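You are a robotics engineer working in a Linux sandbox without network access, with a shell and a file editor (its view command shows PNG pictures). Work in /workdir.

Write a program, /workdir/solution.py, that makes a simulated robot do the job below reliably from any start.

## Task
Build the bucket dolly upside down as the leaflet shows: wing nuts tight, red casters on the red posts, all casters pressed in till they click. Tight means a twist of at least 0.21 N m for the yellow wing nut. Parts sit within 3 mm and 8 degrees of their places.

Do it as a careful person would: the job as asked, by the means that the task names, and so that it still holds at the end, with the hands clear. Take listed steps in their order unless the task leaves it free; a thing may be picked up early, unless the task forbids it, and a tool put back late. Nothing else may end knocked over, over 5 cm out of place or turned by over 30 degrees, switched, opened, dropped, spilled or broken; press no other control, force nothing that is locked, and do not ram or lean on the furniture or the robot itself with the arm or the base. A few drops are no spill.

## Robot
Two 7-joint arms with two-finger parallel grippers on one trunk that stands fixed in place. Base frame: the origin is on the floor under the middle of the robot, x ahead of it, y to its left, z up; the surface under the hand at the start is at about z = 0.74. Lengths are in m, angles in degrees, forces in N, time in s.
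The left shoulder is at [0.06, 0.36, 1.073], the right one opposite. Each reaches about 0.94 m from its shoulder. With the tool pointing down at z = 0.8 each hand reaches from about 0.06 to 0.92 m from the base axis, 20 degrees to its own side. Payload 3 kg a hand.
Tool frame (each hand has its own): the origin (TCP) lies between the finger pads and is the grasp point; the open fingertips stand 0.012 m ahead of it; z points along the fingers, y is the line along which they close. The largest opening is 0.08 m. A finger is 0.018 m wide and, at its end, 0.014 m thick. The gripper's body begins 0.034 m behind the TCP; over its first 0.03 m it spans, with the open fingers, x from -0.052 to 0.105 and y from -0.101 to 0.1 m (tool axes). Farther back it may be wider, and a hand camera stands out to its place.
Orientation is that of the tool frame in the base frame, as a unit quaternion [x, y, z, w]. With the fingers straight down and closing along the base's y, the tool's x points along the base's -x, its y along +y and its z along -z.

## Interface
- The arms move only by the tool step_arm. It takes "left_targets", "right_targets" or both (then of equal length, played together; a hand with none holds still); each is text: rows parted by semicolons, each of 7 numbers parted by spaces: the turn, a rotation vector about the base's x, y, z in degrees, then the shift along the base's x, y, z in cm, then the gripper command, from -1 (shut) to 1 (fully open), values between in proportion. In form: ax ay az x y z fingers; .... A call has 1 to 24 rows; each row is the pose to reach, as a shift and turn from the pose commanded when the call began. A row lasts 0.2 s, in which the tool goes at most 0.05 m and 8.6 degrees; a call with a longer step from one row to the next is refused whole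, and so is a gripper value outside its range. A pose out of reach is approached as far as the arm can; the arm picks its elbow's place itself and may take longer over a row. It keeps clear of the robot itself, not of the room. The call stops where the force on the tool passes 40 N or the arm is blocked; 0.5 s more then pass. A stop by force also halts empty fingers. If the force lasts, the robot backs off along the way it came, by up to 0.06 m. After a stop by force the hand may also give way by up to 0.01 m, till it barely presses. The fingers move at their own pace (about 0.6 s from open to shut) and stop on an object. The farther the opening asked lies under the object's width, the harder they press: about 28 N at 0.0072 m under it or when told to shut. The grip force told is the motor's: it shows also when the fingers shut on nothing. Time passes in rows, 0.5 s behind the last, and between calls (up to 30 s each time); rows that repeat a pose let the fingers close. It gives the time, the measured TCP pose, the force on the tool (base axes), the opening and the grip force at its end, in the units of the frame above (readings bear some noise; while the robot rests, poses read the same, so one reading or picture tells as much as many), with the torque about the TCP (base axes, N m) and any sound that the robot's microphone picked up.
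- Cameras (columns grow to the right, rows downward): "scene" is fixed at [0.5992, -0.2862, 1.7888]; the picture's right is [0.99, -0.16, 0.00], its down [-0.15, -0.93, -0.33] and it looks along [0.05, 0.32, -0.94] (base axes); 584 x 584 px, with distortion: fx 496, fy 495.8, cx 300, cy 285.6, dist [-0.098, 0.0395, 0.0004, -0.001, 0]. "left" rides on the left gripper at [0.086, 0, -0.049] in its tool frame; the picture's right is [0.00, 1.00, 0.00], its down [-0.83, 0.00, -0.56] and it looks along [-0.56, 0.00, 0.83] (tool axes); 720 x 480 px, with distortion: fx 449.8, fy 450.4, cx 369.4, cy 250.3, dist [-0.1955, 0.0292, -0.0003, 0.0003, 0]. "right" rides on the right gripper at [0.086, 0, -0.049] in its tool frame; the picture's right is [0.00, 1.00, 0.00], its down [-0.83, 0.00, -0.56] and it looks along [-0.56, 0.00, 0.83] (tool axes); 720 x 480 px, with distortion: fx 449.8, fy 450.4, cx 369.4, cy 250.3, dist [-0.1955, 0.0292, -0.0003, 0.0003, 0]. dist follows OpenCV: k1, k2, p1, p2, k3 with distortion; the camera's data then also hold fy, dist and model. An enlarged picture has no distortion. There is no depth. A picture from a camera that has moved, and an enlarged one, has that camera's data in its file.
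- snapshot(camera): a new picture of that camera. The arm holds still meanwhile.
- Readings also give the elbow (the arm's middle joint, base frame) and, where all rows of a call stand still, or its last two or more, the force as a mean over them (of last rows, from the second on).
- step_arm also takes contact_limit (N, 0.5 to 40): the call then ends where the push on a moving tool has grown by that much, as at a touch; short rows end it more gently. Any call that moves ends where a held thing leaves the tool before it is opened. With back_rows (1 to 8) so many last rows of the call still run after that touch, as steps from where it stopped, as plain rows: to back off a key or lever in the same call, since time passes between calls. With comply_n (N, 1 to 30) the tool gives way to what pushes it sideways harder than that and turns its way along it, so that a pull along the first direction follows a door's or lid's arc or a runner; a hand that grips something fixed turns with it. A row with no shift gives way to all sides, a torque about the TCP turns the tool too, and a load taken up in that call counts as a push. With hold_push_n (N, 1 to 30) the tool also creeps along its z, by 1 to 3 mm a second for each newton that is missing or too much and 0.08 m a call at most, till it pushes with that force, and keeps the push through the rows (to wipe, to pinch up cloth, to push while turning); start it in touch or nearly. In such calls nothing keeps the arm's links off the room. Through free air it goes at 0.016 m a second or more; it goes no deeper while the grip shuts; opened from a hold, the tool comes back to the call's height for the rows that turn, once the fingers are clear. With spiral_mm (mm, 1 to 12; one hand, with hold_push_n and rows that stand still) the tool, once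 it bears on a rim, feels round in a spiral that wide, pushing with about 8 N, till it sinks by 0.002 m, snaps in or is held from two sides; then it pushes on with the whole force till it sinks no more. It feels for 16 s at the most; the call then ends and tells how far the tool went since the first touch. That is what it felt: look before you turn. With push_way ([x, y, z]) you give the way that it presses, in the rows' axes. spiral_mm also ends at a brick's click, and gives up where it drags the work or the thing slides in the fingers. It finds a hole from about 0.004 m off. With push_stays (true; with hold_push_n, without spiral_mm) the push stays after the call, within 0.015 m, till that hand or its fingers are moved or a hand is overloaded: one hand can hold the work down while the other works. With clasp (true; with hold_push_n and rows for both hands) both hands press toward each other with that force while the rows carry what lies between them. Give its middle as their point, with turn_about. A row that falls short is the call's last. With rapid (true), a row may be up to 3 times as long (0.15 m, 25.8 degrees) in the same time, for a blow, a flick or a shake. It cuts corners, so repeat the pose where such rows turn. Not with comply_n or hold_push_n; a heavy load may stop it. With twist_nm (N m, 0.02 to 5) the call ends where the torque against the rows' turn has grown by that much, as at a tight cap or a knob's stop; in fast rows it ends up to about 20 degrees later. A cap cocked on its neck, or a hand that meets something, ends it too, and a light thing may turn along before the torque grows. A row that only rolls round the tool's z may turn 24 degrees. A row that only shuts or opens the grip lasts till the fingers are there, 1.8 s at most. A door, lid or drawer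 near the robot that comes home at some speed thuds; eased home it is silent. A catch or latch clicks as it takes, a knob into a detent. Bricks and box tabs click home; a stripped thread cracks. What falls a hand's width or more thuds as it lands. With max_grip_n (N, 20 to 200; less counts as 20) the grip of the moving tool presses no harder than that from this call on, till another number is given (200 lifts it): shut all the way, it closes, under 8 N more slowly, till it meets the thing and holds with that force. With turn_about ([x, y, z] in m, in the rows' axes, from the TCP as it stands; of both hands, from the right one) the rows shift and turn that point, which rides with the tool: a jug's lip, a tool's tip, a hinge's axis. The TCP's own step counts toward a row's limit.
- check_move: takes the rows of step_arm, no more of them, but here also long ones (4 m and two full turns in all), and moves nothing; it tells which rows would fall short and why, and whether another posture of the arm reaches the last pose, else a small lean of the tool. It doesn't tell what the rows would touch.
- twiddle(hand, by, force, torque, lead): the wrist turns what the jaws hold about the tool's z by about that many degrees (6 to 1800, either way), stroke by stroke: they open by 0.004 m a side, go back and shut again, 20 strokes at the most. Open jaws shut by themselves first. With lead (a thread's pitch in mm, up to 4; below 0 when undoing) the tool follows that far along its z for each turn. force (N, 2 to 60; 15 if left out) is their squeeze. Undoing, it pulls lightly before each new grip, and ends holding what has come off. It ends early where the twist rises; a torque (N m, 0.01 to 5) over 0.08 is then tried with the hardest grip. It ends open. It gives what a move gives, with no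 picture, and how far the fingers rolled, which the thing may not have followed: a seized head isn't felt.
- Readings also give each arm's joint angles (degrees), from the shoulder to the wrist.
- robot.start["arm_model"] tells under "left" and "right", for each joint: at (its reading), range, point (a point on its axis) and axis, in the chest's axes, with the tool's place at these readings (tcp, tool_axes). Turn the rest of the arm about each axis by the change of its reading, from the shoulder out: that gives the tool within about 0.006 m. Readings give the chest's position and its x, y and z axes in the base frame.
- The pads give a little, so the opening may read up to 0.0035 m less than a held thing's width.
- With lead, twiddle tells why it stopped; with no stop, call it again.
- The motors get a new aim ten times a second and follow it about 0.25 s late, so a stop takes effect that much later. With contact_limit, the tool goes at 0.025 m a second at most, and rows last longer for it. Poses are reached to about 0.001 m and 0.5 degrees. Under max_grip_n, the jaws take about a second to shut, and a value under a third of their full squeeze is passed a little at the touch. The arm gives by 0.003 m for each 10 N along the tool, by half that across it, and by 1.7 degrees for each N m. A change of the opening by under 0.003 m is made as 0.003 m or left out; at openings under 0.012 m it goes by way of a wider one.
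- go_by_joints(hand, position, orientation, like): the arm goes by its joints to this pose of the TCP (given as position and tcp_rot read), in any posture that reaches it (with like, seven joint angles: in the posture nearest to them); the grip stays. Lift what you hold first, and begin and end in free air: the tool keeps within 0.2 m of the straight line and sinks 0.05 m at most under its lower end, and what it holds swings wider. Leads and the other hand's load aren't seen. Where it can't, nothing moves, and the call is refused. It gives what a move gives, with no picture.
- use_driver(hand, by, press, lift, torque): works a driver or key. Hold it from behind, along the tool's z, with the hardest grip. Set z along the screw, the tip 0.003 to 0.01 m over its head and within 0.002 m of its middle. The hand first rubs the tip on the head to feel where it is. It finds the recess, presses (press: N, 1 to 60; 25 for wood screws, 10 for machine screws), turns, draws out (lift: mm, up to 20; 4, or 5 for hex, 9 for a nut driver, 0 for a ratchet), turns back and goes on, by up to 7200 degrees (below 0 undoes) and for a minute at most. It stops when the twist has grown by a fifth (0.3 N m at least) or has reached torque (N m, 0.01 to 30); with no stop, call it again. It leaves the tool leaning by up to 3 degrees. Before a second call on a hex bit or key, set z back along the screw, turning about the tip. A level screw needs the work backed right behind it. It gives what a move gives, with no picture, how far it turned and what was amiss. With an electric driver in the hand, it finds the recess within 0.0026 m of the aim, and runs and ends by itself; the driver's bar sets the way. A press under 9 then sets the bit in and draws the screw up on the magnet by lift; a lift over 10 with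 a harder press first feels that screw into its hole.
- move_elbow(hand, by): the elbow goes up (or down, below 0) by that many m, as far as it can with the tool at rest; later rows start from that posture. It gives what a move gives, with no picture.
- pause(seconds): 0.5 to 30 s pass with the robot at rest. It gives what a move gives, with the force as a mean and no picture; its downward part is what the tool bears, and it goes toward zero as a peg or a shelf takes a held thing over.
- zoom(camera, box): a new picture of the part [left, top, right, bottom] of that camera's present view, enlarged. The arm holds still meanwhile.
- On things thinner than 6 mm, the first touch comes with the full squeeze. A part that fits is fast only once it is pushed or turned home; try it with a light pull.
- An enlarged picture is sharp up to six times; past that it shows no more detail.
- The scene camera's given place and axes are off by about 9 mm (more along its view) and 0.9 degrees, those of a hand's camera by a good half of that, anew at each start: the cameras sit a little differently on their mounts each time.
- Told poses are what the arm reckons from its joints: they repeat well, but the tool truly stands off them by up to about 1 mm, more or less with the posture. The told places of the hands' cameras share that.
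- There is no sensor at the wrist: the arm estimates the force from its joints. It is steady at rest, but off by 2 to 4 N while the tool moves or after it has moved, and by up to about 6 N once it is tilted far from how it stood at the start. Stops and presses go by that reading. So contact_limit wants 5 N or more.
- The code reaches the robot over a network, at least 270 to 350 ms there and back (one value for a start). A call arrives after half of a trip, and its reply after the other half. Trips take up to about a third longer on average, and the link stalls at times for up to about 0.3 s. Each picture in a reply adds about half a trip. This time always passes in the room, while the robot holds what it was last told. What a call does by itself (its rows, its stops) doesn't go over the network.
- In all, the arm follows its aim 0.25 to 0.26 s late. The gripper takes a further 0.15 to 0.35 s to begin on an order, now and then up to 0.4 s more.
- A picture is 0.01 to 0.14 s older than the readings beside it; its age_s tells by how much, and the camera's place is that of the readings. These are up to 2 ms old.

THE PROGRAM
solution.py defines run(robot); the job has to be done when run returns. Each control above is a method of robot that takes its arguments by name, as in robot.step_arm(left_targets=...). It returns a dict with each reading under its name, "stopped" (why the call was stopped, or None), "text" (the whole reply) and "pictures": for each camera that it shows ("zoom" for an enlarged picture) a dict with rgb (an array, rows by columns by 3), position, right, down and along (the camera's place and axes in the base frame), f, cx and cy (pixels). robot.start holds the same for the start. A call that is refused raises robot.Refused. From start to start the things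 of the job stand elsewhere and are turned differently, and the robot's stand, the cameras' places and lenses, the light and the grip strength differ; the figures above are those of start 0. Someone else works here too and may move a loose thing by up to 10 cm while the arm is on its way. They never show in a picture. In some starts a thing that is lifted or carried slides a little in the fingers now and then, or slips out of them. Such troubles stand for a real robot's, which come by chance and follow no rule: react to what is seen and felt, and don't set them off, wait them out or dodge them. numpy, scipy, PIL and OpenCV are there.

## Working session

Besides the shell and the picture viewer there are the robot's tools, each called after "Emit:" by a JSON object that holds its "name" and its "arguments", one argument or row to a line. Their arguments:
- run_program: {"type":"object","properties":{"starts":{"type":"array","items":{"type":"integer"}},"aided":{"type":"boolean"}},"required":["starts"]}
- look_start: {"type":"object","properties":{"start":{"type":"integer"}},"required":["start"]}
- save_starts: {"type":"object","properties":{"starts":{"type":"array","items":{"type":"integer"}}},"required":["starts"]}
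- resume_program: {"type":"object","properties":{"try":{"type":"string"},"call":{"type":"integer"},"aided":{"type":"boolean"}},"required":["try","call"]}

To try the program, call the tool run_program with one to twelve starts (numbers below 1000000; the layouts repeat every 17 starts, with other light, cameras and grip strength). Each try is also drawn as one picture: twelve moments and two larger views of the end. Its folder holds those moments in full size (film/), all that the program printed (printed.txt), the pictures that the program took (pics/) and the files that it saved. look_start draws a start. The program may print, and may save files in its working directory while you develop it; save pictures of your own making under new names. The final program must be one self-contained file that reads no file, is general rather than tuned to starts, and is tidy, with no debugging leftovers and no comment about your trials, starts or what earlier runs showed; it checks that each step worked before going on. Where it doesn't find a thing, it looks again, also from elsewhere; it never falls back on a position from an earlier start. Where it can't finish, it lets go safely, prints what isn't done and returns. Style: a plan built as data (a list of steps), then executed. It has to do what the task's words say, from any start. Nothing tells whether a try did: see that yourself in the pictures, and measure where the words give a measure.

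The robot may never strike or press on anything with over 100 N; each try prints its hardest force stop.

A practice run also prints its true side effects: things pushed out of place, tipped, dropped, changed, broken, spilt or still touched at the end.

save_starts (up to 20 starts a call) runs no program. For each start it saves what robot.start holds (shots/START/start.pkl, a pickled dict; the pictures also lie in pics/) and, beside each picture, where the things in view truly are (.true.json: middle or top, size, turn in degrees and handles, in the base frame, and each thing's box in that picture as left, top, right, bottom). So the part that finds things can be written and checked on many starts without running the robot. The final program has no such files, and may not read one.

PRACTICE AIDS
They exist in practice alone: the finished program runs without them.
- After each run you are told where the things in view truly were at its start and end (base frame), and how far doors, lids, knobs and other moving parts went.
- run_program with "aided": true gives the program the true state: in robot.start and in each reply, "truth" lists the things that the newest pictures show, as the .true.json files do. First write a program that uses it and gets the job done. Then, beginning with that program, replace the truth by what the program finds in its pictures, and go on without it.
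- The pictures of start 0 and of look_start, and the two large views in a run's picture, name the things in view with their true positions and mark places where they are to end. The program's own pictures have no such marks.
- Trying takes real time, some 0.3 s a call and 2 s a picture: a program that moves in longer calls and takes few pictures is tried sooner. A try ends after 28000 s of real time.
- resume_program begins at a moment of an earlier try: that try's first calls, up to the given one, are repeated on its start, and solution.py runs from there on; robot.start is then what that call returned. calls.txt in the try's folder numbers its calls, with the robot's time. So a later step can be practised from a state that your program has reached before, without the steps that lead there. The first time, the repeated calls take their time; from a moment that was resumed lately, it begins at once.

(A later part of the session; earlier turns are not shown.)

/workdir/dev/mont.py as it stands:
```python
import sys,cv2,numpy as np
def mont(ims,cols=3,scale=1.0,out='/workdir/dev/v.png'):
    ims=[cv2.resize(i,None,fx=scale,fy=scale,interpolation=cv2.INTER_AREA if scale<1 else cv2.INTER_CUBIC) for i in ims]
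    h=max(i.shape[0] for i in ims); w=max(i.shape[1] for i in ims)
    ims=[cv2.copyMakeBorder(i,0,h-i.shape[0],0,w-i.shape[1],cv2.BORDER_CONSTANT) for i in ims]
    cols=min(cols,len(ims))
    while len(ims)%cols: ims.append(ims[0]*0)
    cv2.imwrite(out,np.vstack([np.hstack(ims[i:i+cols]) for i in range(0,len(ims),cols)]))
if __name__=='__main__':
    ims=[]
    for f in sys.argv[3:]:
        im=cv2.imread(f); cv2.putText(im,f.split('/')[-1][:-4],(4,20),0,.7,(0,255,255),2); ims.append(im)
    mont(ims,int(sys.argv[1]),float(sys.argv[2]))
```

```bash
cd /workdir; sed -n 291,560p src/j_*.py; cat dev/wrap.py dev/build.sh dev/common.py
```

```text
            place = place._replace(tool=tool) if near(tool, place.tool, 2.5 * MM, 2) else self.planner.choose_place(load, finish)
            if seen and near(arm.pose, place.hover, 0.015, 12):
                return place
        raise Trouble(f"the looks don't settle on a place for the {load.kind}")

    def lower(self, place):
        """Lowers the held part onto its spot or into its seat, and makes sure that it is in."""
        load, arm, seat = self.load, self.load.arm, place.target.seat
        above, low = (shift(z=height) @ place.tool for height in (seat.mouth + 4 * MM, self.planner.lowest(load, place)))
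        arm.follow(straight(arm.pose, place.hover) + straight(place.hover, above, 0.008) + [above])
        if place.target.anchor is None:
            arm.feel(low, 6)
            return
        arm.home_in(above)
        hindered, caster = arm.feel(low) > 2.5 * MM, load.kind.endswith("caster")

        def on_rim():
            return arm.pose[2, 3] - place.tool[2, 3] > seat.mouth - 3 * MM

        if on_rim() and (load.fumbles or not caster):
            arm.play([STILL] * 3, hold_push_n=8, spiral_mm=4, push_way=[0, 0, -1])
        if hindered and caster and not on_rim():
            self.settle_load(arm.look())
        local = inverse(place.target.at) @ arm.pose @ load.within
        if on_rim() or hindered and caster and (length(local[:2, 3]) > 4 * MM or tilt(local) > 7):
            raise Trouble(f"the {load.kind} doesn't go into its place")

    def put(self, finish):
        """Sets the held part into a seat or down on a free spot, lets go, and looks where it is."""
        world, load, arm = self.world, self.load, self.load.arm
        place = self.hover_over_place(finish)
        seat, heard = place.target.seat, arm.snaps
        self.lower(place)
        held = arm.pose @ load.within
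        part = Thing(load.kind, shift(z=place.target.at[2, 3] + seat.rests_at - held[2, 3]) @ held)
        world.loose.append(part)
        self.load = None
        self.let_go(arm, load.width)
        part = self.inspect(arm, part)
        if seat.kind == part.kind and world.sits(seat, part.at):
            world.forget(part)
            world.built[seat] = Seated(part.kind, part.at, world.base)
            self.done.discard(seat)
            if seat in CASTER_SEATS and arm.snaps > heard:
                self.done.add(seat)

    def gather(self, rounds):
        """Brings the farthest parts nearer while nothing on the base is in the arm's way."""
        def far(part):
            return self.planner.remoteness(part.core) > FAR

        self.planner.outlooks.clear()
        if not self.load and not self.planner.can_pick([part for part in self.world.loose if far(part)]):
            self.done.add(rounds[0])
            return
        if not self.load:
            self.fetch(far)
        self.put(finish=False)

    def fill(self, seats):
        """Moves one part a stage on toward one of the seats."""
        kinds = {seat.kind for seat in seats if seat in self.world.open_seats(seat.kind)}
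        if not kinds:
            raise Trouble("the part beneath isn't in place")
        self.planner.outlooks.clear()
        if not self.load:
            if not any(part.kind in kinds for part in self.world.loose):
                self.hunt(kinds)
            self.fetch(lambda part: part.kind in kinds)
        self.put(finish=True)

    # ------------------------------------------------------------ making things fast

    def seated(self, seat):
        if seat not in self.world.built:
            raise Trouble(f"{seat.name} isn't in place")
        return self.world.built[seat]

    def over_nut(self, arm, nut, yaw, end_yaw):
        """Turns the open hand, clear above the nut, to a new yaw, and lowers it round the nut."""
        arm.opening = NUT_OPENING
        if abs(end_yaw - yaw) > 1:
            arm.play(arm.roll_steps(0, end_yaw - yaw, NUT_OPENING))
        clear = pose(pointing(end_yaw), nut.at[:3, 3] + (NUT_HOLD + NUT_CLEAR) * Z)
        arm.follow(straight(arm.pose, clear) + [clear])
        if arm.feel(shift(z=-NUT_CLEAR) @ clear) > 3 * MM:
            raise Trouble("the fingers met the nut's wings")
        arm.grip(0)
        if not 0.011 < arm.width < 0.019:
            raise Trouble("the nut isn't in the fingers as meant")

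    @staticmethod
    def spin_nut(arm, degrees, strokes):
        """Runs the held nut down its thread, stroke by stroke."""
        sink = PITCH * degrees / 360
        for left in range(strokes - 1, -1, -1):
            rows = arm.roll_steps(0, -degrees, 0, (-MM, -MM - sink)) + [(-degrees * Z, -sink * Z, NUT_OPENING)]
            if left:
                rows += arm.roll_steps(-degrees, 0, NUT_OPENING, (-sink, -sink)) + [(np.zeros(3), -sink * Z, 0.0)]
            arm.play(rows)

    @staticmethod
    def wrench_nut(arm, degrees):
        """Turns the held nut while pressing the base to the table; tells whether its twist rose."""
        push = dict(hold_push_n=float(np.clip(0.6 * arm.squeeze, 17, 21)))
        arm.play([STILL] * 4, **push)
        stiff = arm.play(arm.roll_steps(0, -degrees, 0, rate=12), twist_nm=0.3, **push)
        if stiff:
            arm.play(arm.roll_steps(0, -14, 0, rate=3), twist_nm=0.5, **push)
        arm.grip(NUT_OPENING)
        return stiff

    def tighten(self, seats):
        """Screws a wing nut down till it stops the wrist and its wings have been dragged against the fingers."""
        world, seat = self.world, seats[0]
        nut = self.seated(seat)
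        arm, low, high = self.planner.turning_room(nut, nut.at[:3, 3] + NUT_HOLD * Z, NUT_OPENING)
        middle, stiff = (low + high) / 2, False
        start = high - (high - heading(nut.at[:3, 0])) % 180
        self.travel(arm, pose(pointing(start), nut.at[:3, 3] + (NUT_HOLD + 0.04) * Z), NUT_OPENING)
        for _ in range(14):
            before = world.base.at
            self.inspect(arm, nut)
            gap = nut.on_base[2, 3] - seat.at[2, 3]
            if gap > 4 * MM and not world.sits(seat, nut.at):
                world.forget(nut)
                world.loose.append(Thing("nut", nut.at))
                raise Trouble(f"{seat.name} isn't on its stud")
            yaw = middle + wrapped(yaw_and_lean(arm.pose)[0] - middle)
            lag = wrapped(heading(nut.at[:3, 0]) - yaw, 180)
            if gap < 1.2 * MM and (stiff and 18 < lag < 55 or turn_between(before, world.base.at) > 12):
                self.done.add(seat)
                return
            start = high - (high - heading(nut.at[:3, 0])) % 180
            self.over_nut(arm, nut, yaw, start)
            if gap < 1.7 * MM:
                stiff = self.wrench_nut(arm, min(start - low - 10, 270))
            elif start - 180 < low:
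                self.spin_nut(arm, start - low - 10, 1)
            else:
                self.spin_nut(arm, 180, int(np.clip((gap - 1.1 * MM) / (PITCH / 2), 1, 6)))
            held = np.maximum(arm.pose[:3, 3] - NUT_HOLD * Z, (0, -1, (world.base.at @ seat.at)[2, 3]))
            world.base.at = shift(*(held - nut.at[:3, 3])[:2]) @ world.base.at
            nut.at = pose(turn(Z, yaw_and_lean(arm.pose)[0] + 28 * stiff), held)
            arm.play([(np.zeros(3), height * Z, NUT_OPENING) for height in (0.022, 0.044)])
        raise Trouble(f"{seat.name} doesn't get tight")

    @staticmethod
    def bear_down(arm, touch):
        """Pushes down from just over the touching pose, a little harder each time, till it clicks or is too hard."""
        heard, idle, depth = arm.snaps, arm.force[2], -6 * MM
        for step in [14 * MM] + [2 * MM] * 10:
            depth += step
            arm.play([(np.zeros(3), -step * share * Z, 0.0) for share in np.linspace(0, 1, int(step / (2.5 * MM)) + 2)[1:]])
            if arm.snaps > heard or arm.force[2] - idle > 30 or arm.pose[2, 3] < touch[2, 3] - 6 * MM:
                break
        arm.play([(np.zeros(3), (depth + 8 * MM) * share * Z, 0.0) for share in (0.5, 1)])

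    def press(self, seats):
        """Presses a caster into its socket with the shut fingertips till it clicks."""
        seat = seats[0]
        pick = self.close_in(lambda: self.planner.choose_touch(self.seated(seat)))
        arm, heard = pick.arm, pick.arm.snaps
        arm.go(shift(z=6 * MM) @ pick.tool, 0.01)
        try:
            self.bear_down(arm, pick.tool)
        finally:
            if arm.snaps > heard:
                self.done.add(seat)
        arm.go(arm.pose @ shift(z=-0.04))
        if seat not in self.done:
            raise Trouble(f"{seat.name} doesn't click")

    def final_check(self, _):
        self.survey()
        self.done.add("the whole")

    # ------------------------------------------------------------ after trouble

    def recover(self):
        """Gets the hands clear. A held part stays held for another attempt; else everything is looked at anew."""
        self.planner.failures += [self.planner.latest] * (self.planner.latest is not None)
        self.planner.latest = None
        for arm in self.arms:
            if self.load and self.load.arm is arm:
                arm.grip(0)
                if arm.width > 1.5 * MM:
                    self.load.fumbles += 1
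                    arm.go(arm.raised(arm.pose, arm.pose[2, 3] + 0.03), 0.01)
                    continue
                self.load = None
            if arm.pose[2, 3] < TABLE + 0.2:
                arm.grip(arm.width + 2 * FINGER_SLACK if arm.opening == 0 and arm.width > 1.5 * MM else arm.opening)
                arm.go(arm.pose @ shift(z=-0.05), 0.015)
        if not self.load or self.load.fumbles > 2:
            self.done.discard("the parts")

    def leave(self):
        """Lets go of what is held and takes the hands away."""
        if self.load:
            self.put(finish=False)
        for arm in self.arms:
            self.park(arm)


# ---------------------------------------------------------------- the plan

Step = namedtuple("Step", "name action items record attempts")


def make_plan(job):
    """Each step acts on those of its items that aren't yet in its record."""
    done, built = job.done, job.world.built
    return [Step("find the base and the table", job.overview, ["the table"], done, 5),
            Step("calibrate the hands' cameras", job.calibrate, job.arms, done, 6),
            Step("find the parts", job.survey, ["the parts"], done, 40),
            Step("bring far parts nearer", job.gather, ["the far parts"], done, 7),
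            Step("draw the base within reach", job.draw_near, ["the base's place"], done, 6),
            Step("bring the other far parts nearer", job.gather, ["the other far parts"], done, 5),
            Step("lay the brace over the studs", job.fill, BRACE_SEATS, built, 10),
            Step("set the wing nuts on the studs", job.fill, NUT_SEATS, built, 18),
            *(Step(f"tighten {seat.name}", job.tighten, [seat], done, 5) for seat in NUT_SEATS),
            Step("drop the sockets into the posts", job.fill, SOCKET_SEATS, built, 24),
            Step("stand the casters in the sockets, red on red", job.fill, CASTER_SEATS, built, 32),
            *(Step(f"press {seat.name} in till it clicks", job.press, [seat], done, 4) for seat in CASTER_SEATS),
            Step("look the dolly over", job.final_check, ["the whole"], done, 2)]


def items_left(step):
    return [item for item in step.items if item not in step.record]


def attempt(robot, name, action, *arguments):
    try:
        action(*arguments)
        return True
    except (Trouble, robot.Refused) as trouble:
        print(f"{name}: {trouble}")
        return False


def run(robot):
    job = Job(robot)
    plan, used = make_plan(job), Counter()
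    while True:
        step = next((step for step in plan if items_left(step) and used[step.name] < step.attempts), None)
        if step is None or any(items_left(first) for first in plan[:min(plan.index(step), 2)]):
            break
        used[step.name] += 1
        if not attempt(robot, step.name, step.action, items_left(step)):
            attempt(robot, "get clear", job.recover)
    if not attempt(robot, "take the hands away", job.leave):
        attempt(robot, "get clear", job.recover)
        attempt(robot, "take the hands away", job.leave)
    undone = [step.name for step in plan if items_left(step) and step.items[0] in SEATS]
    print("Not done: " + "; ".join(undone) if undone else "The dolly is built.")


# ======== dev wrapper
import pickle, time, os, sys, traceback
_T0 = time.time(); _LOG = open("log.txt", "a")
def log(*a):
    _LOG.write(" ".join(str(x) for x in a) + "\n"); _LOG.flush()
def _d(T): return f"{(T[:3,3]*1000).round(1).tolist()} yaw {heading(T[:3,0]):.1f} tilt {tilt(T):.1f}"
def _td(a, T):
    y, l = yaw_and_lean(T); p = a.posture(T)
    return f"{a.name[0]} ({T[0,3]:.3f},{T[1,3]:.3f},{T[2,3]:.3f}) lean {length(l):.0f}@{heading(l):.0f} tw {p.twist:.0f} bend {p.bend:.0f} sl {p.slack*1e3:.0f}"
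class _Robot:
    def __init__(s, r, n): s.r, s.n, s.Refused, s.start, s.t, s.truth, s.pic = r, n, r.Refused, dict(r.start), 0, None, 0
    def __getattr__(s, name):
        def call(**k):
            s.n += 1
            try: out = getattr(s.r, name)(**k)
            except s.r.Refused as e: log(f"    #{s.n} {name} REFUSED {e}"); raise
            s.t = out.get("time_s", s.t); s.truth = out.get("truth") or s.truth
            h = next((h for h in ("left", "right") if h + "_targets" in k), k.get("hand"))
            if h:
                o = {a: b for a, b in k.items() if "targets" not in a and a not in("position", "orientation")}
                if o or out.get("stopped") or out.get("heard") or VERBOSE or abs(out[h+'_ft_force'][2]) > 9:
                    log(f"    #{s.n} {name[:4]} {h[0]} {k.get(h+'_targets','').count(';')+1} {o} {(out.get('stopped') or '')[:110]} {out.get('heard') or ''} p {out[h+'_position']} yaw {yaw_and_lean(pose(Rotation.from_quat(out[h+'_tcp_rot']).as_matrix()))[0]:.1f} F {out[h+'_ft_force']} Tz {out[h+'_ft_torque'][2]} w {out[h+'_width']}")
                if "out of reach" in out["text"] or "spiral_mm" in k: log("      TEXT", out["text"][:500].replace("\n", " | "))
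            if out.get("pictures"): log(f"    #{s.n} {name} {k}")
            return out
        return call
def _err(job, kind, at):
    T = job.robot.truth
    if not T: return ""
    c = apply(at, SHAPES[kind].middle); T = [t for t in T if t["name"].endswith(kind)]
    if not T: return ""
    t = min(T, key=lambda t: length(t["centre"] - c)); return f"err {((c - t['centre'])*1e3).round(1).tolist()} t{t['tilt']}"
def _hook(cls, name, after):
    f = getattr(cls, name)
    def g(self, *a, **k):
        t = time.process_time(); r = f(self, *a, **k); after(self, a, r, time.process_time() - t); return r
    setattr(cls, name, g)
_pick = lambda s, a, r, t: log(f"  pick {r.thing.kind} c{r.cost:.1f} w{(r.width or 0)*1e3:.0f}/{r.opening*1e3:.0f} {_td(r.arm, r.tool)} part {_d(r.thing.at)} [{t:.0f}s]")
for _n in ("choose_pick", "choose_handle", "choose_touch"): _hook(Planner, _n, _pick)
_hook(Planner, "choose_place", lambda s, a, r, t: log(f"  place {r.target.seat.name} c{r.cost:.1f} {_td(a[0].arm, r.tool)} t{tilt(r.target.at):.0f} [{t:.0f}s]"))
_hook(Planner, "base_shift", lambda s, a, r, t: log("  shift", r))
_hook(Planner, "turning_room", lambda s, a, r, t: log("  room", r[0].name, round(r[1]), round(r[2])))
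_hook(Planner, "route", lambda s, a, r, t: r is None and log("  NO ROUTE", _td(a[0], a[0].pose), _td(a[0], a[1])))
_hook(World, "review", lambda s, a, r, t: log("  review", " ".join(f"{k.kind[:8]}:{q:.2f}" for k, q in r.items()), "| base", _d(s.base.at), f"[{t:.0f}s]"))
_hook(World, "seek", lambda s, a, r, t: a[2] and log("  seek", a[0], a[2], [(p.core * 1e3).round().tolist() + [round(tilt(p.at))] for p in r], f"[{t:.0f}s]"))
_hook(World, "look_in_seat", lambda s, a, r, t: a[0] in s.built and log("  found in seat", a[0].name, _d(s.built[a[0]].on_base)))
_hook(World, "pin_base", lambda s, a, r, t: a[0] in CASTER_SEATS and log("  pin", r, _d(s.base.at)))
_hook(World, "sits", lambda s, a, r, t: log("  sits", a[0].name, r, _d(inverse(s.base.at @ a[0].at) @ a[1])))
def _insp(s, a, r, t):
    v = a[0].last_view; s.world.block_view(v, r.core, r.shape.radius, s.hand(a[0]))
    log(f"  seen {r.kind} q {likeness(r.shape, r.at, v):.2f} {_d(r.at)} {_err(s, r.kind, r.at)} hand yaw {yaw_and_lean(a[0].pose)[0]:.1f}"); _snap(s, v, [(r.shape, r.at), (s.world.base.shape, s.world.base.at)])
_hook(Job, "inspect", _insp)
_hook(Arm, "look", lambda s, a, r, t: setattr(s, "last_view", r))
_hook(Job, "calibrate", lambda s, a, r, t: log("  mount", six_of(a[0][0].camera.mount).round(4), _d(s.world.base.at)))
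_hook(Arm, "grip", lambda s, a, r, t: a[0] == 0 and log(f"    shut w {s.width} F {s.force.tolist()}"))
_hook(Job, "grasp", lambda s, a, r, t: log(f"  grasped w {a[0].arm.width} f {a[0].arm.squeeze} joints {a[0].arm.joints.round().tolist()}"))
_sl = Job.settle_load
def _sl2(s, v):
    l = s.load; b = l.within; os.makedirs("held", exist_ok=True); pickle.dump((l.kind, b, l.arm.width), open(f"held/{s.robot.n}.pkl", "wb")); _sl(s, v); at = l.arm.pose @ l.within; d = six_of(l.within @ inverse(b)); v.blockers = l.arm.fingers()
    log(f"  held q {likeness(SHAPES[l.kind], at, v):.2f} turn {np.degrees(d[:3]).round(1).tolist()} shift {((l.within-b)[:3,3]*1e3).round(1).tolist()} {_err(s, l.kind, at)} joints {l.arm.joints.round().tolist()}"); _snap(s, v, [(SHAPES[l.kind], at)])
Job.settle_load = _sl2
def _snap(job, v, items):
    im = v.rgb[:, :, ::-1].copy(); os.makedirs("ov", exist_ok=True)
    for sh, at in items:
        px = v.pixels(apply(at, sh.points[sh.seen_edges(apply(inverse(at), v.eye))[0]]))
        for p in px[v.inside(px)]: cv2.circle(im, (int(p[0] * 16), int(p[1] * 16)), 8, (0, 255, 0), -1, cv2.LINE_AA, 4)
    cv2.imwrite(f"ov/{job.robot.n:04}.jpg", im)
def _state(job):
    w, name = job.world, lambda x: x.name if isinstance(x, (Seat, Arm, Camera)) else x
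    return dict(n=job.robot.n, done=[name(x) for x in job.done], mounts=[c.mount for c in (job.arms[0].camera, job.arms[1].camera, job.scene)],
                arms=[{k: v for k, v in vars(a).items() if k not in ("robot", "camera", "last_view", "parking")} for a in job.arms],
                base=w.base and w.base.at, trays=[(t.kind, t.at) for t in w.trays], loose=[(t.kind, t.at) for t in w.loose],
                built=[(s.name, t.on_base) for s, t in w.built.items()], maps=w.ground is not None and (np.packbits(w.table), np.packbits(w.bulky), np.float16(w.ground - TABLE)),
                load=job.load and (job.load.arm.name, job.load.kind, job.load.within, job.load.width))
def _restore(job, s):
    w = job.world; names = {x.name: x for x in SEATS + job.arms + [job.scene]}
    job.done |= {names.get(x, x) for x in s["done"]}
    for c, m in zip((job.arms[0].camera, job.arms[1].camera, job.scene), s["mounts"]): c.mount = m
    for a, v in zip(job.arms, s["arms"]): vars(a).update(v)
    w.base = Thing("base", s["base"]); w.trays = [Thing(*t) for t in s["trays"]]; w.loose = [Thing(*t) for t in s["loose"]]
    for n, at in s["built"]: w.built[names[n]] = Seated(names[n].kind, w.base.at @ at, w.base)
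    w.table, w.bulky = (np.unpackbits(m)[:np.prod(ROOM.size)].reshape(ROOM.size) for m in s["maps"][:2]); w.ground = np.float32(s["maps"][2]) + np.float32(TABLE)
    if s["load"]: job.load = Load(names[s["load"][0]], *s["load"][1:])
_plan, _attempt, _run, _JOB = make_plan, attempt, run, []
def make_plan(job):
    _JOB.append(job)
    if RESUME: _restore(job, RESUME)
    return [s for s in _plan(job) if not any(s.name.startswith(k) for k in SKIP)]
class _Stop(BaseException): pass
def attempt(robot, name, action, *a):
    import gzip
    job = _JOB[0]; os.makedirs("st", exist_ok=True); pickle.dump(_state(job), gzip.open(f"st/{robot.n}.gz", "wb", 1))
    if (STOP and name.startswith(STOP)) or len(_TROUBLES) > MAX_TROUBLES: raise _Stop
    log(f"== {name} [call {robot.n}, t {robot.t:.0f}, real {time.time()-_T0:.0f}, cpu {time.process_time():.0f}]")
    def act(*a):
        try: action(*a)
        except (Trouble, robot.Refused) as e: log("  TROUBLE", e); _TROUBLES.append(e); raise
    return _attempt(robot, name, act, *a)
_TROUBLES = []
def run(robot):
    global RESUME
    import gzip
    if RESUME: RESUME = pickle.load(gzip.open("/workdir/runs/" + RESUME))
    r = _Robot(robot, RESUME["n"] if RESUME else 0)
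    if RESUME:
        for h in ("left", "right"): r.start.update({f"{h}_{k}": v for k, v in dict(tcp_rot=[0,1,0,0], position=[.6,0,1], width=.08, gripper_force=0, ft_force=[0,0,0]).items()}, **{h + "_joint angles": [0]*7})
    try: _run(r)
    except _Stop: log("stopped")
    except Exception: log(traceback.format_exc()); raise
    log(f"end [call {r.n}, t {r.t:.0f}, real {time.time()-_T0:.0f}, cpu {time.process_time():.0f}]")
#!/bin/bash
# usage: build.sh [RESUME state] [STOP step prefix] [max troubles] [verbose]
cd /workdir; (cat src/[a-j]_*.py; echo; echo "RESUME, STOP, MAX_TROUBLES, VERBOSE = '$1', '$2', ${3:-4}, ${4:-0}"; echo "SKIP = [k for k in '$SKIP'.split(',') if k]"; cat dev/wrap.py) > solution.py; OMP_NUM_THREADS=1 python -c "import solution" && echo built
import pickle,glob,os,sys,time
for _f in sorted(glob.glob('/workdir/src/[a-j]_*.py')): exec(compile(open(_f).read(),_f,'exec'))
from mont import mont
class Cam0:
    def __init__(s): s.mount=np.eye(4); s.shake=ARM_ERROR
def loadview(path,cam):
    p=pickle.load(open(path+'.pkl','rb')); p['rgb']=cv2.imread(path+'.png')[:,:,::-1].copy()
    v=View(p,cam); v.meta=p; v.name=path.split('/')[-1]; return v
def overlay(v,items,scale=2,crop=True,found=None):
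    im=cv2.resize(v.rgb[:,:,::-1],None,fx=scale,fy=scale,interpolation=cv2.INTER_CUBIC); allp=[]
    for sh,at in items:
        i,o=sh.seen_edges(apply(inverse(at),v.eye)); P=apply(at,sh.points[i])
        px=(v.pixels(P)+.5)*scale-.5; ok=v.inside(px/scale)
        allp.append(px[ok])
        for p in px[ok]: cv2.circle(im,(int(p[0]*16),int(p[1]*16)),12,(0,255,0),-1,cv2.LINE_AA,4)
    if crop and sum(len(a) for a in allp):
        a=np.vstack(allp); lo=np.maximum(a.min(0)-25,0).astype(int); hi=(a.max(0)+25).astype(int); im=im[lo[1]:hi[1],lo[0]:hi[0]]
    return np.ascontiguousarray(im)
def fitsize(im,w=580,h=440):
    s=min(w/im.shape[1],h/im.shape[0]); return cv2.resize(im,None,fx=s,fy=s,interpolation=cv2.INTER_AREA if s<1 else cv2.INTER_CUBIC)
np.set_printoptions(precision=4,suppress=True,linewidth=200)
def basepose(t): return pose(turn(Z,t['yaw']),[*t['centre'][:2],.74])@shift(0,-.0128,0)
CAL=[12,12,10,8,6,5,4,4,3,3,2,2,1.5,1.5]
def dataset(d):
    class D: pass
    D.cams={k:Camera(k,ARM_ERROR) for k in 'lrs'}
    D.v={os.path.basename(f)[:-4]:None for f in glob.glob(d+'/*.pkl')}
    for n in D.v: D.v[n]=loadview(d+'/'+n,D.cams[n[0] if n[1] in 'bt' and n[0] in 'lr' else 's'])
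    D.truth=D.v['full'].meta['truth']; return D
def desc(T): return f"{(T[:3,3]*1000).round(1)} yaw {heading(T[:3,0]):.2f}"
def fk(m,q):
    T=np.eye(4); out=[]
    for p,a,at,v in zip(m['point'],m['axis'],m['at'],q):
        p=np.array(p)+[0,0,1.073]; out.append((apply(T,p),T[:3,:3]@a)); T=T@shift(*p)@spin(unit(a),v-at)@shift(*-p)
    return out,T@pose(np.array(m['tool_axes']).T,np.array(m['tcp'])+[0,0,1.073])
import json
def runview(path,cam):
    j=json.load(open(path+'.json')); j['rgb']=cv2.imread(path+'.png')[:,:,::-1].copy()
    if 'fx' in j and 'f' not in j: j['f']=j['fx']
    return View(j,cam)
import gzip,re
def picfile(run,call):
    L=[l.split() for l in open(f'/workdir/runs/{run}/calls.txt')]; k=[int(l[0]) for l in L if l[-1] in('snapshot','zoom')]
    F=sorted(f[:-4] for f in glob.glob(f'/workdir/runs/{run}/pics/*.png') if not os.path.basename(f).startswith('000'))
    M=[int(m) for m in re.findall(r'#(\d+) (?:snapshot|zoom)',open(f'/workdir/runs/{run}/log.txt').read())]
    return F[len(F)-len(M)+M.index(call)]
def state(run,call):
    n=max(int(os.path.basename(f)[:-3]) for f in glob.glob(f'/workdir/runs/{run}/st/*.gz') if int(os.path.basename(f)[:-3])<=call)
    return pickle.load(gzip.open(f'/workdir/runs/{run}/st/{n}.gz'))
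def callview(run,call):
    f=picfile(run,call); name=f.split('_')[-1]; s=state(run,call)
    cam=Camera(name,ARM_ERROR if name in('left','right') else spread(.02,.1)); cam.mount=s['mounts'][{'left':0,'right':1}.get(name,2)]
    return runview(f,cam)
```

```bash
cd /workdir/dev; cat t28.py t29.py t22.py lg.sh sub.py; ls ../shots | head -50; grep -n "^==\|TROUBLE" ../runs/024_start104/log.txt | head -30
```

```text
from t22 import *
run='024_start104'; ims=[]
for call in (57,66,75):
    v=callview(run,call); W=world_at(run,call-1); t=[x for x in W.loose if x.kind=='brace'][0]; arm=Arm(Fake,'left'); arm.pose=v.told@inverse(CAMERA_IN_TOOL); arm.width=.045
    q=W.refit(t,v,arm.fingers()); print(q,match_quality(t.shape,t.at,v),colour_match(t.shape,t.at,v),edge_tally(t.shape,t.at,v),desc(t.at))
    ims+=[overlay(v,[(t.shape,t.at)],1,False),v.rgb[:,:,::-1].copy()]
    s=sight_of(t.shape,t.at,v); px=v.pixels(apply(t.at,s.face)); print(np.percentile(nearest(v.smooth,px),[10,50,90],axis=0))
mont(ims[:4],2,1)
from t22 import *
def tint(v,shape,at,solid,hand):
    s=shape.solids[solid]; top=s.rings[-1]; c=top.mean(0); P=apply(at,np.array([c+k*(p-c) for p in top for k in(.3,.5,.7,.85)]+[c+k*((p+q)/2-c) for p,q in zip(top,np.roll(top,1,0)) for k in(.3,.5,.7,.85)]))
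    px=v.pixels(P); ok=v.inside(px,5)&(((P-v.eye)@v.place[:3,2])>.03); v.blockers=hand; ok[ok]=v.shows(P[ok])
    if ok.sum()<10: return None
    rgb=nearest(v.smooth,px[ok]); l=np.log(rgb+10); return np.median(np.c_[l[:,0]-l[:,1],l[:,2]-l[:,1],rgb[:,1]],axis=0)
for run in sorted(r.split('/')[-1] for r in glob.glob('/workdir/runs/02[0134]_*')):
    L=open(f'/workdir/runs/{run}/log.txt').read(); calls=[int(m) for m in re.findall(r'#(\d+) (?:snapshot|zoom)',L)]; out={}
    first=min([int(os.path.basename(f)[:-3]) for f in glob.glob(f'/workdir/runs/{run}/st/*.gz') if int(os.path.basename(f)[:-3])>26] or [0])
    for call in calls[:45]:
        try: v=callview(run,call); W=world_at(run,max(call,first))
        except Exception as e: continue
        n=v.camera.name; hand=[]
        if n in('left','right'): a=Arm(Fake,n); a.pose=v.told@inverse(CAMERA_IN_TOOL); a.width=.06; hand=a.fingers()
        for key,t in(('base',W.base),('tray',W.trays[0])):
            c=tint(v,t.shape,t.at,0,hand)
            if c is not None and (c[1]>.25 if key=='base' else abs(c[1])<.3): out.setdefault((n,key),[]).append(c)
    print(run[4:],' | '.join(f"{n[0]} {key[0]} {np.median(c,0)[0]:+.2f} {np.median(c,0)[1]:+.2f} ±{np.std(c,0)[0]:.2f},{np.std(c,0)[1]:.2f}" for (n,key),c in sorted(out.items()) if n!='zoom'))
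from common import *
from t18 import Fake
def world_at(run,call):
    s=state(run,call); w=World(); names={x.name:x for x in SEATS}
    w.base = Thing("base", s["base"]); w.trays = [Thing(*t) for t in s["trays"]]; w.loose = [Thing(*t) for t in s["loose"]]
    for n, at in s["built"]: w.built[names[n]] = Seated(names[n].kind, w.base.at @ at, w.base)
    w.table, w.bulky = (np.unpackbits(m)[:np.prod(ROOM.size)].reshape(ROOM.size) for m in s["maps"][:2]); w.ground = np.float32(s["maps"][2]) + np.float32(TABLE)
    return w
if __name__=='__main__':
  ims=[]
  for call in (180,186,192,231,237,275):
    w=world_at('020_start5',call); v=callview('020_start5',call); a=Arm(Fake,'left'); a.pose=v.told@inverse(CAMERA_IN_TOOL); a.width=.05
    w.base.at=pose(turn(Z,-177),(.683,-.098,.7393)); w.block_view(v,w.base.core,w.base.shape.radius,a.fingers())
    print(call,'share',share_in_sight(w.base,v),edge_tally(w.base.shape,w.base.at,v))
    ims.append(overlay(v,[(w.base.shape,w.base.at)]+[(t.shape,t.at) for s,t in w.built.items() if s in SOCKET_SEATS],1,False))
    for s,t in w.built.items():
        if s in SOCKET_SEATS and w.in_sight(t,v,a.fingers())>.1:
            home=w.base.at@s.at; at=fit(t.shape,home,[v],COARSE,spread(.02,(3,3,1))); print('   ',s.name,round(w.in_sight(t,v,a.fingers()),2),((at-home)[:3,3]*1e3).round(1),round(likeness(t.shape,at,v),2),np.round(edge_tally(t.shape,at,v)))
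  mont(ims,3,.9)
#!/bin/bash
# lg.sh run from_call to_call [grep -v pattern]
awk -v a=${2:-0} -v b=${3:-99999} '{ if (match($0,/#[0-9]+/)) n=substr($0,RSTART+1,RLENGTH-1)+0; else if (match($0,/call [0-9]+/)) n=substr($0,RSTART+5,RLENGTH-5)+0; if (n>=a && n<=b) print }' /workdir/runs/$1/log.txt | sed "s/; the commanded pose is now the measured one//; s/'contact_limit'/cl/; s/stopped in row/STOP/" | grep -v "zoom\|snapshot\|go_b . 1 {'hand': '[a-z]*', 'like'" | grep -v "${4:-XXXX}" | cut -c1-${W:-210}
def sub(f,a,b,n=1):
    f='/workdir/'+f; s=open(f).read(); assert s.count(a)>=1,(f,a); open(f,'w').write(s.replace(a,b) if n==0 else s.replace(a,b,n))
0
1
10
11
12
13
14
15
16
19
2
3
36
4
5
6
7
8
9
1:== find the base and the table [call 0, t 0, real 0, cpu 1]
3:== calibrate the hands' cameras [call 3, t 7, real 19, cpu 4]
9:== calibrate the hands' cameras [call 11, t 26, real 65, cpu 10]
16:== find the parts [call 22, t 56, real 124, cpu 15]
27:== bring far parts nearer [call 29, t 72, real 179, cpu 32]
45:== bring far parts nearer [call 44, t 137, real 291, cpu 51]
46:== draw the base within reach [call 44, t 137, real 291, cpu 51]
59:== bring the other far parts nearer [call 54, t 161, real 342, cpu 56]
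60:== lay the brace over the studs [call 54, t 161, real 342, cpu 56]
65:  TROUBLE the brace isn't where it was
66:== get clear [call 57, t 173, real 365, cpu 61]
67:== find the parts [call 59, t 182, real 374, cpu 61]
73:== lay the brace over the studs [call 64, t 187, real 399, cpu 71]
78:  TROUBLE the brace isn't where it was
79:== get clear [call 66, t 203, real 421, cpu 74]
80:== find the parts [call 68, t 209, real 429, cpu 74]
86:== lay the brace over the studs [call 73, t 214, real 468, cpu 93]
91:  TROUBLE the brace isn't where it was
92:== get clear [call 75, t 241, real 500, cpu 98]
93:== find the parts [call 77, t 249, real 509, cpu 98]
99:== lay the brace over the studs [call 82, t 254, real 542, cpu 115]
120:  TROUBLE no grasp brings the brace to its seat
121:== get clear [call 100, t 320, real 674, cpu 152]
122:== find the parts [call 100, t 320, real 674, cpu 152]
128:== lay the brace over the studs [call 105, t 329, real 713, cpu 174]
165:  TROUBLE no brace is in sight
166:== get clear [call 143, t 468, real 964, cpu 230]
167:== find the parts [call 143, t 468, real 964, cpu 230]
173:== lay the brace over the studs [call 148, t 474, real 998, cpu 243]
210:  TROUBLE no brace is in sight
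```

```bash
cd /workdir/dev; OMP_NUM_THREADS=1 timeout 560 python t29.py 2>&1 | cut -c1-260
```

```text
start5 l b -0.37 +0.48 ±0.02,0.03 | l t -0.05 -0.02 ±0.00,0.00 | r b -0.35 +0.47 ±0.02,0.03 | r t -0.04 -0.02 ±0.01,0.00 | s b -0.20 +0.33 ±0.00,0.01 | s t -0.04 -0.02 ±0.00,0.00
start8 l b -0.33 +0.48 ±0.04,0.04 | l t -0.02 -0.01 ±0.00,0.00 | r b -0.32 +0.49 ±0.05,0.05 | r t -0.03 +0.02 ±0.00,0.00 | s b -0.33 +0.46 ±0.00,0.00 | s t -0.02 -0.01 ±0.00,0.00
start0 l b -0.30 +0.48 ±0.03,0.02 | l t -0.00 -0.02 ±0.00,0.00 | r b -0.34 +0.48 ±0.01,0.01 | r t -0.04 -0.02 ±0.00,0.00 | s b -0.28 +0.46 ±0.00,0.00 | s t +0.01 -0.03 ±0.00,0.00
start1 l b -0.38 +0.52 ±0.04,0.03 | l t -0.04 +0.01 ±0.00,0.00 | r b -0.35 +0.49 ±0.05,0.04 | r t -0.05 +0.01 ±0.00,0.00 | s b -0.30 +0.46 ±0.00,0.01 | s t +0.00 -0.02 ±0.00,0.00
start11 l b -0.31 +0.50 ±0.03,0.03 | l t -0.00 -0.00 ±0.01,0.00 | r b -0.35 +0.50 ±0.01,0.02 | r t -0.05 +0.01 ±0.00,0.00 | s b -0.33 +0.50 ±0.00,0.00 | s t -0.02 -0.00 ±0.00,0.00
start12 l b -0.33 +0.52 ±0.05,0.03 | l t -0.03 +0.04 ±0.00,0.00 | r b -0.38 +0.56 ±0.02,0.02 | r t -0.09 +0.08 ±0.00,0.00 | s b -0.39 +0.55 ±0.00,0.00 | s t -0.06 +0.06 ±0.00,0.00
start13 l b -0.29 +0.48 ±0.01,0.03 | l t +0.01 -0.01 ±0.00,0.00 | r b -0.26 +0.45 ±0.02,0.02 | r t +0.01 -0.03 ±0.00,0.00 | s b -0.34 +0.48 ±0.00,0.00 | s t +0.00 -0.04 ±0.00,0.00
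start15 l b -0.37 +0.51 ±0.03,0.04 | l t -0.08 +0.06 ±0.00,0.00 | r b -0.35 +0.52 ±0.01,0.01 | r t -0.06 +0.05 ±0.00,0.00 | s b -0.38 +0.51 ±0.00,0.00 | s t -0.07 +0.05 ±0.00,0.00
start16 l b -0.39 +0.50 ±0.02,0.02 | l t -0.07 +0.02 ±0.00,0.00 | r b -0.29 +0.40 ±0.02,0.02 | r t +0.01 -0.04 ±0.00,0.00 | s b -0.27 +0.44 ±0.00,0.00 | s t +0.04 -0.04 ±0.00,0.00
start3 l b -0.35 +0.49 ±0.02,0.02 | l t -0.04 -0.01 ±0.00,0.00 | r b -0.29 +0.44 ±0.03,0.03 | r t +0.00 -0.04 ±0.01,0.00 | s b -0.28 +0.43 ±0.00,0.00 | s t -0.01 -0.03 ±0.00,0.00
start4 l b -0.37 +0.51 ±0.03,0.02 | l t -0.06 +0.02 ±0.00,0.00 | r b -0.31 +0.47 ±0.01,0.01 | r t -0.00 -0.01 ±0.00,0.00 | s b -0.37 +0.53 ±0.00,0.00 | s t -0.05 +0.05 ±0.00,0.00
start6 l b -0.29 +0.45 ±0.02,0.02 | l t +0.02 -0.04 ±0.00,0.00 | r b -0.34 +0.46 ±0.01,0.01 | r t -0.04 -0.02 ±0.00,0.00 | s b -0.31 +0.45 ±0.00,0.00 | s t -0.03 -0.01 ±0.00,0.00
start9 l b -0.41 +0.54 ±0.04,0.03 | l t -0.09 +0.06 ±0.00,0.00 | r b -0.31 +0.46 ±0.03,0.02 | r t -0.03 +0.01 ±0.00,0.00 | s b -0.26 +0.39 ±0.00,0.00 | s t -0.01 -0.01 ±0.00,0.00
start102 l b -0.25 +0.45 ±0.02,0.02 | l t +0.02 -0.02 ±0.00,0.00 | r b -0.32 +0.48 ±0.01,0.02 | r t -0.04 +0.00 ±0.00,0.13 | s b -0.29 +0.45 ±0.01,0.01 | s t -0.00 -0.02 ±0.00,0.00
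start109 l b -0.30 +0.45 ±0.03,0.02 | l t -0.01 -0.04 ±0.00,0.00 | r b -0.29 +0.43 ±0.01,0.01 | r t +0.01 -0.05 ±0.00,0.00 | s b -0.32 +0.46 ±0.00,0.00 | s t -0.01 -0.03 ±0.00,0.00
start104 l b -0.55 +0.63 ±0.04,0.03 | l t -0.20 +0.10 ±0.00,0.00 | r b -0.31 +0.47 ±0.06,0.06 | r t -0.04 -0.00 ±0.00,0.00 | s b -0.43 +0.56 ±0.00,0.00 | s t -0.11 +0.04 ±0.00,0.00
start110 l b -0.31 +0.48 ±0.04,0.04 | l t -0.03 -0.02 ±0.00,0.00 | r b -0.33 +0.47 ±0.01,0.01 | r t -0.04 -0.01 ±0.00,0.00 | s b -0.37 +0.51 ±0.00,0.00 | s t -0.03 -0.01 ±0.00,0.00
start115 l b -0.29 +0.44 ±0.05,0.04 | l t -0.01 -0.06 ±0.00,0.00 | r b -0.25 +0.43 ±0.02,0.02 | r t +0.02 -0.05 ±0.00,0.00 | s b -0.32 +0.49 ±0.00,0.00 | s t +0.01 -0.02 ±0.00,0.00
start116 l b -0.26 +0.42 ±0.03,0.02 | l t +0.00 -0.06 ±0.00,0.00 | r b -0.31 +0.45 ±0.03,0.03 | r t -0.03 -0.03 ±0.00,0.00 | s b -0.24 +0.37 ±0.00,0.00 | s t +0.02 -0.09 ±0.00,0.00
```

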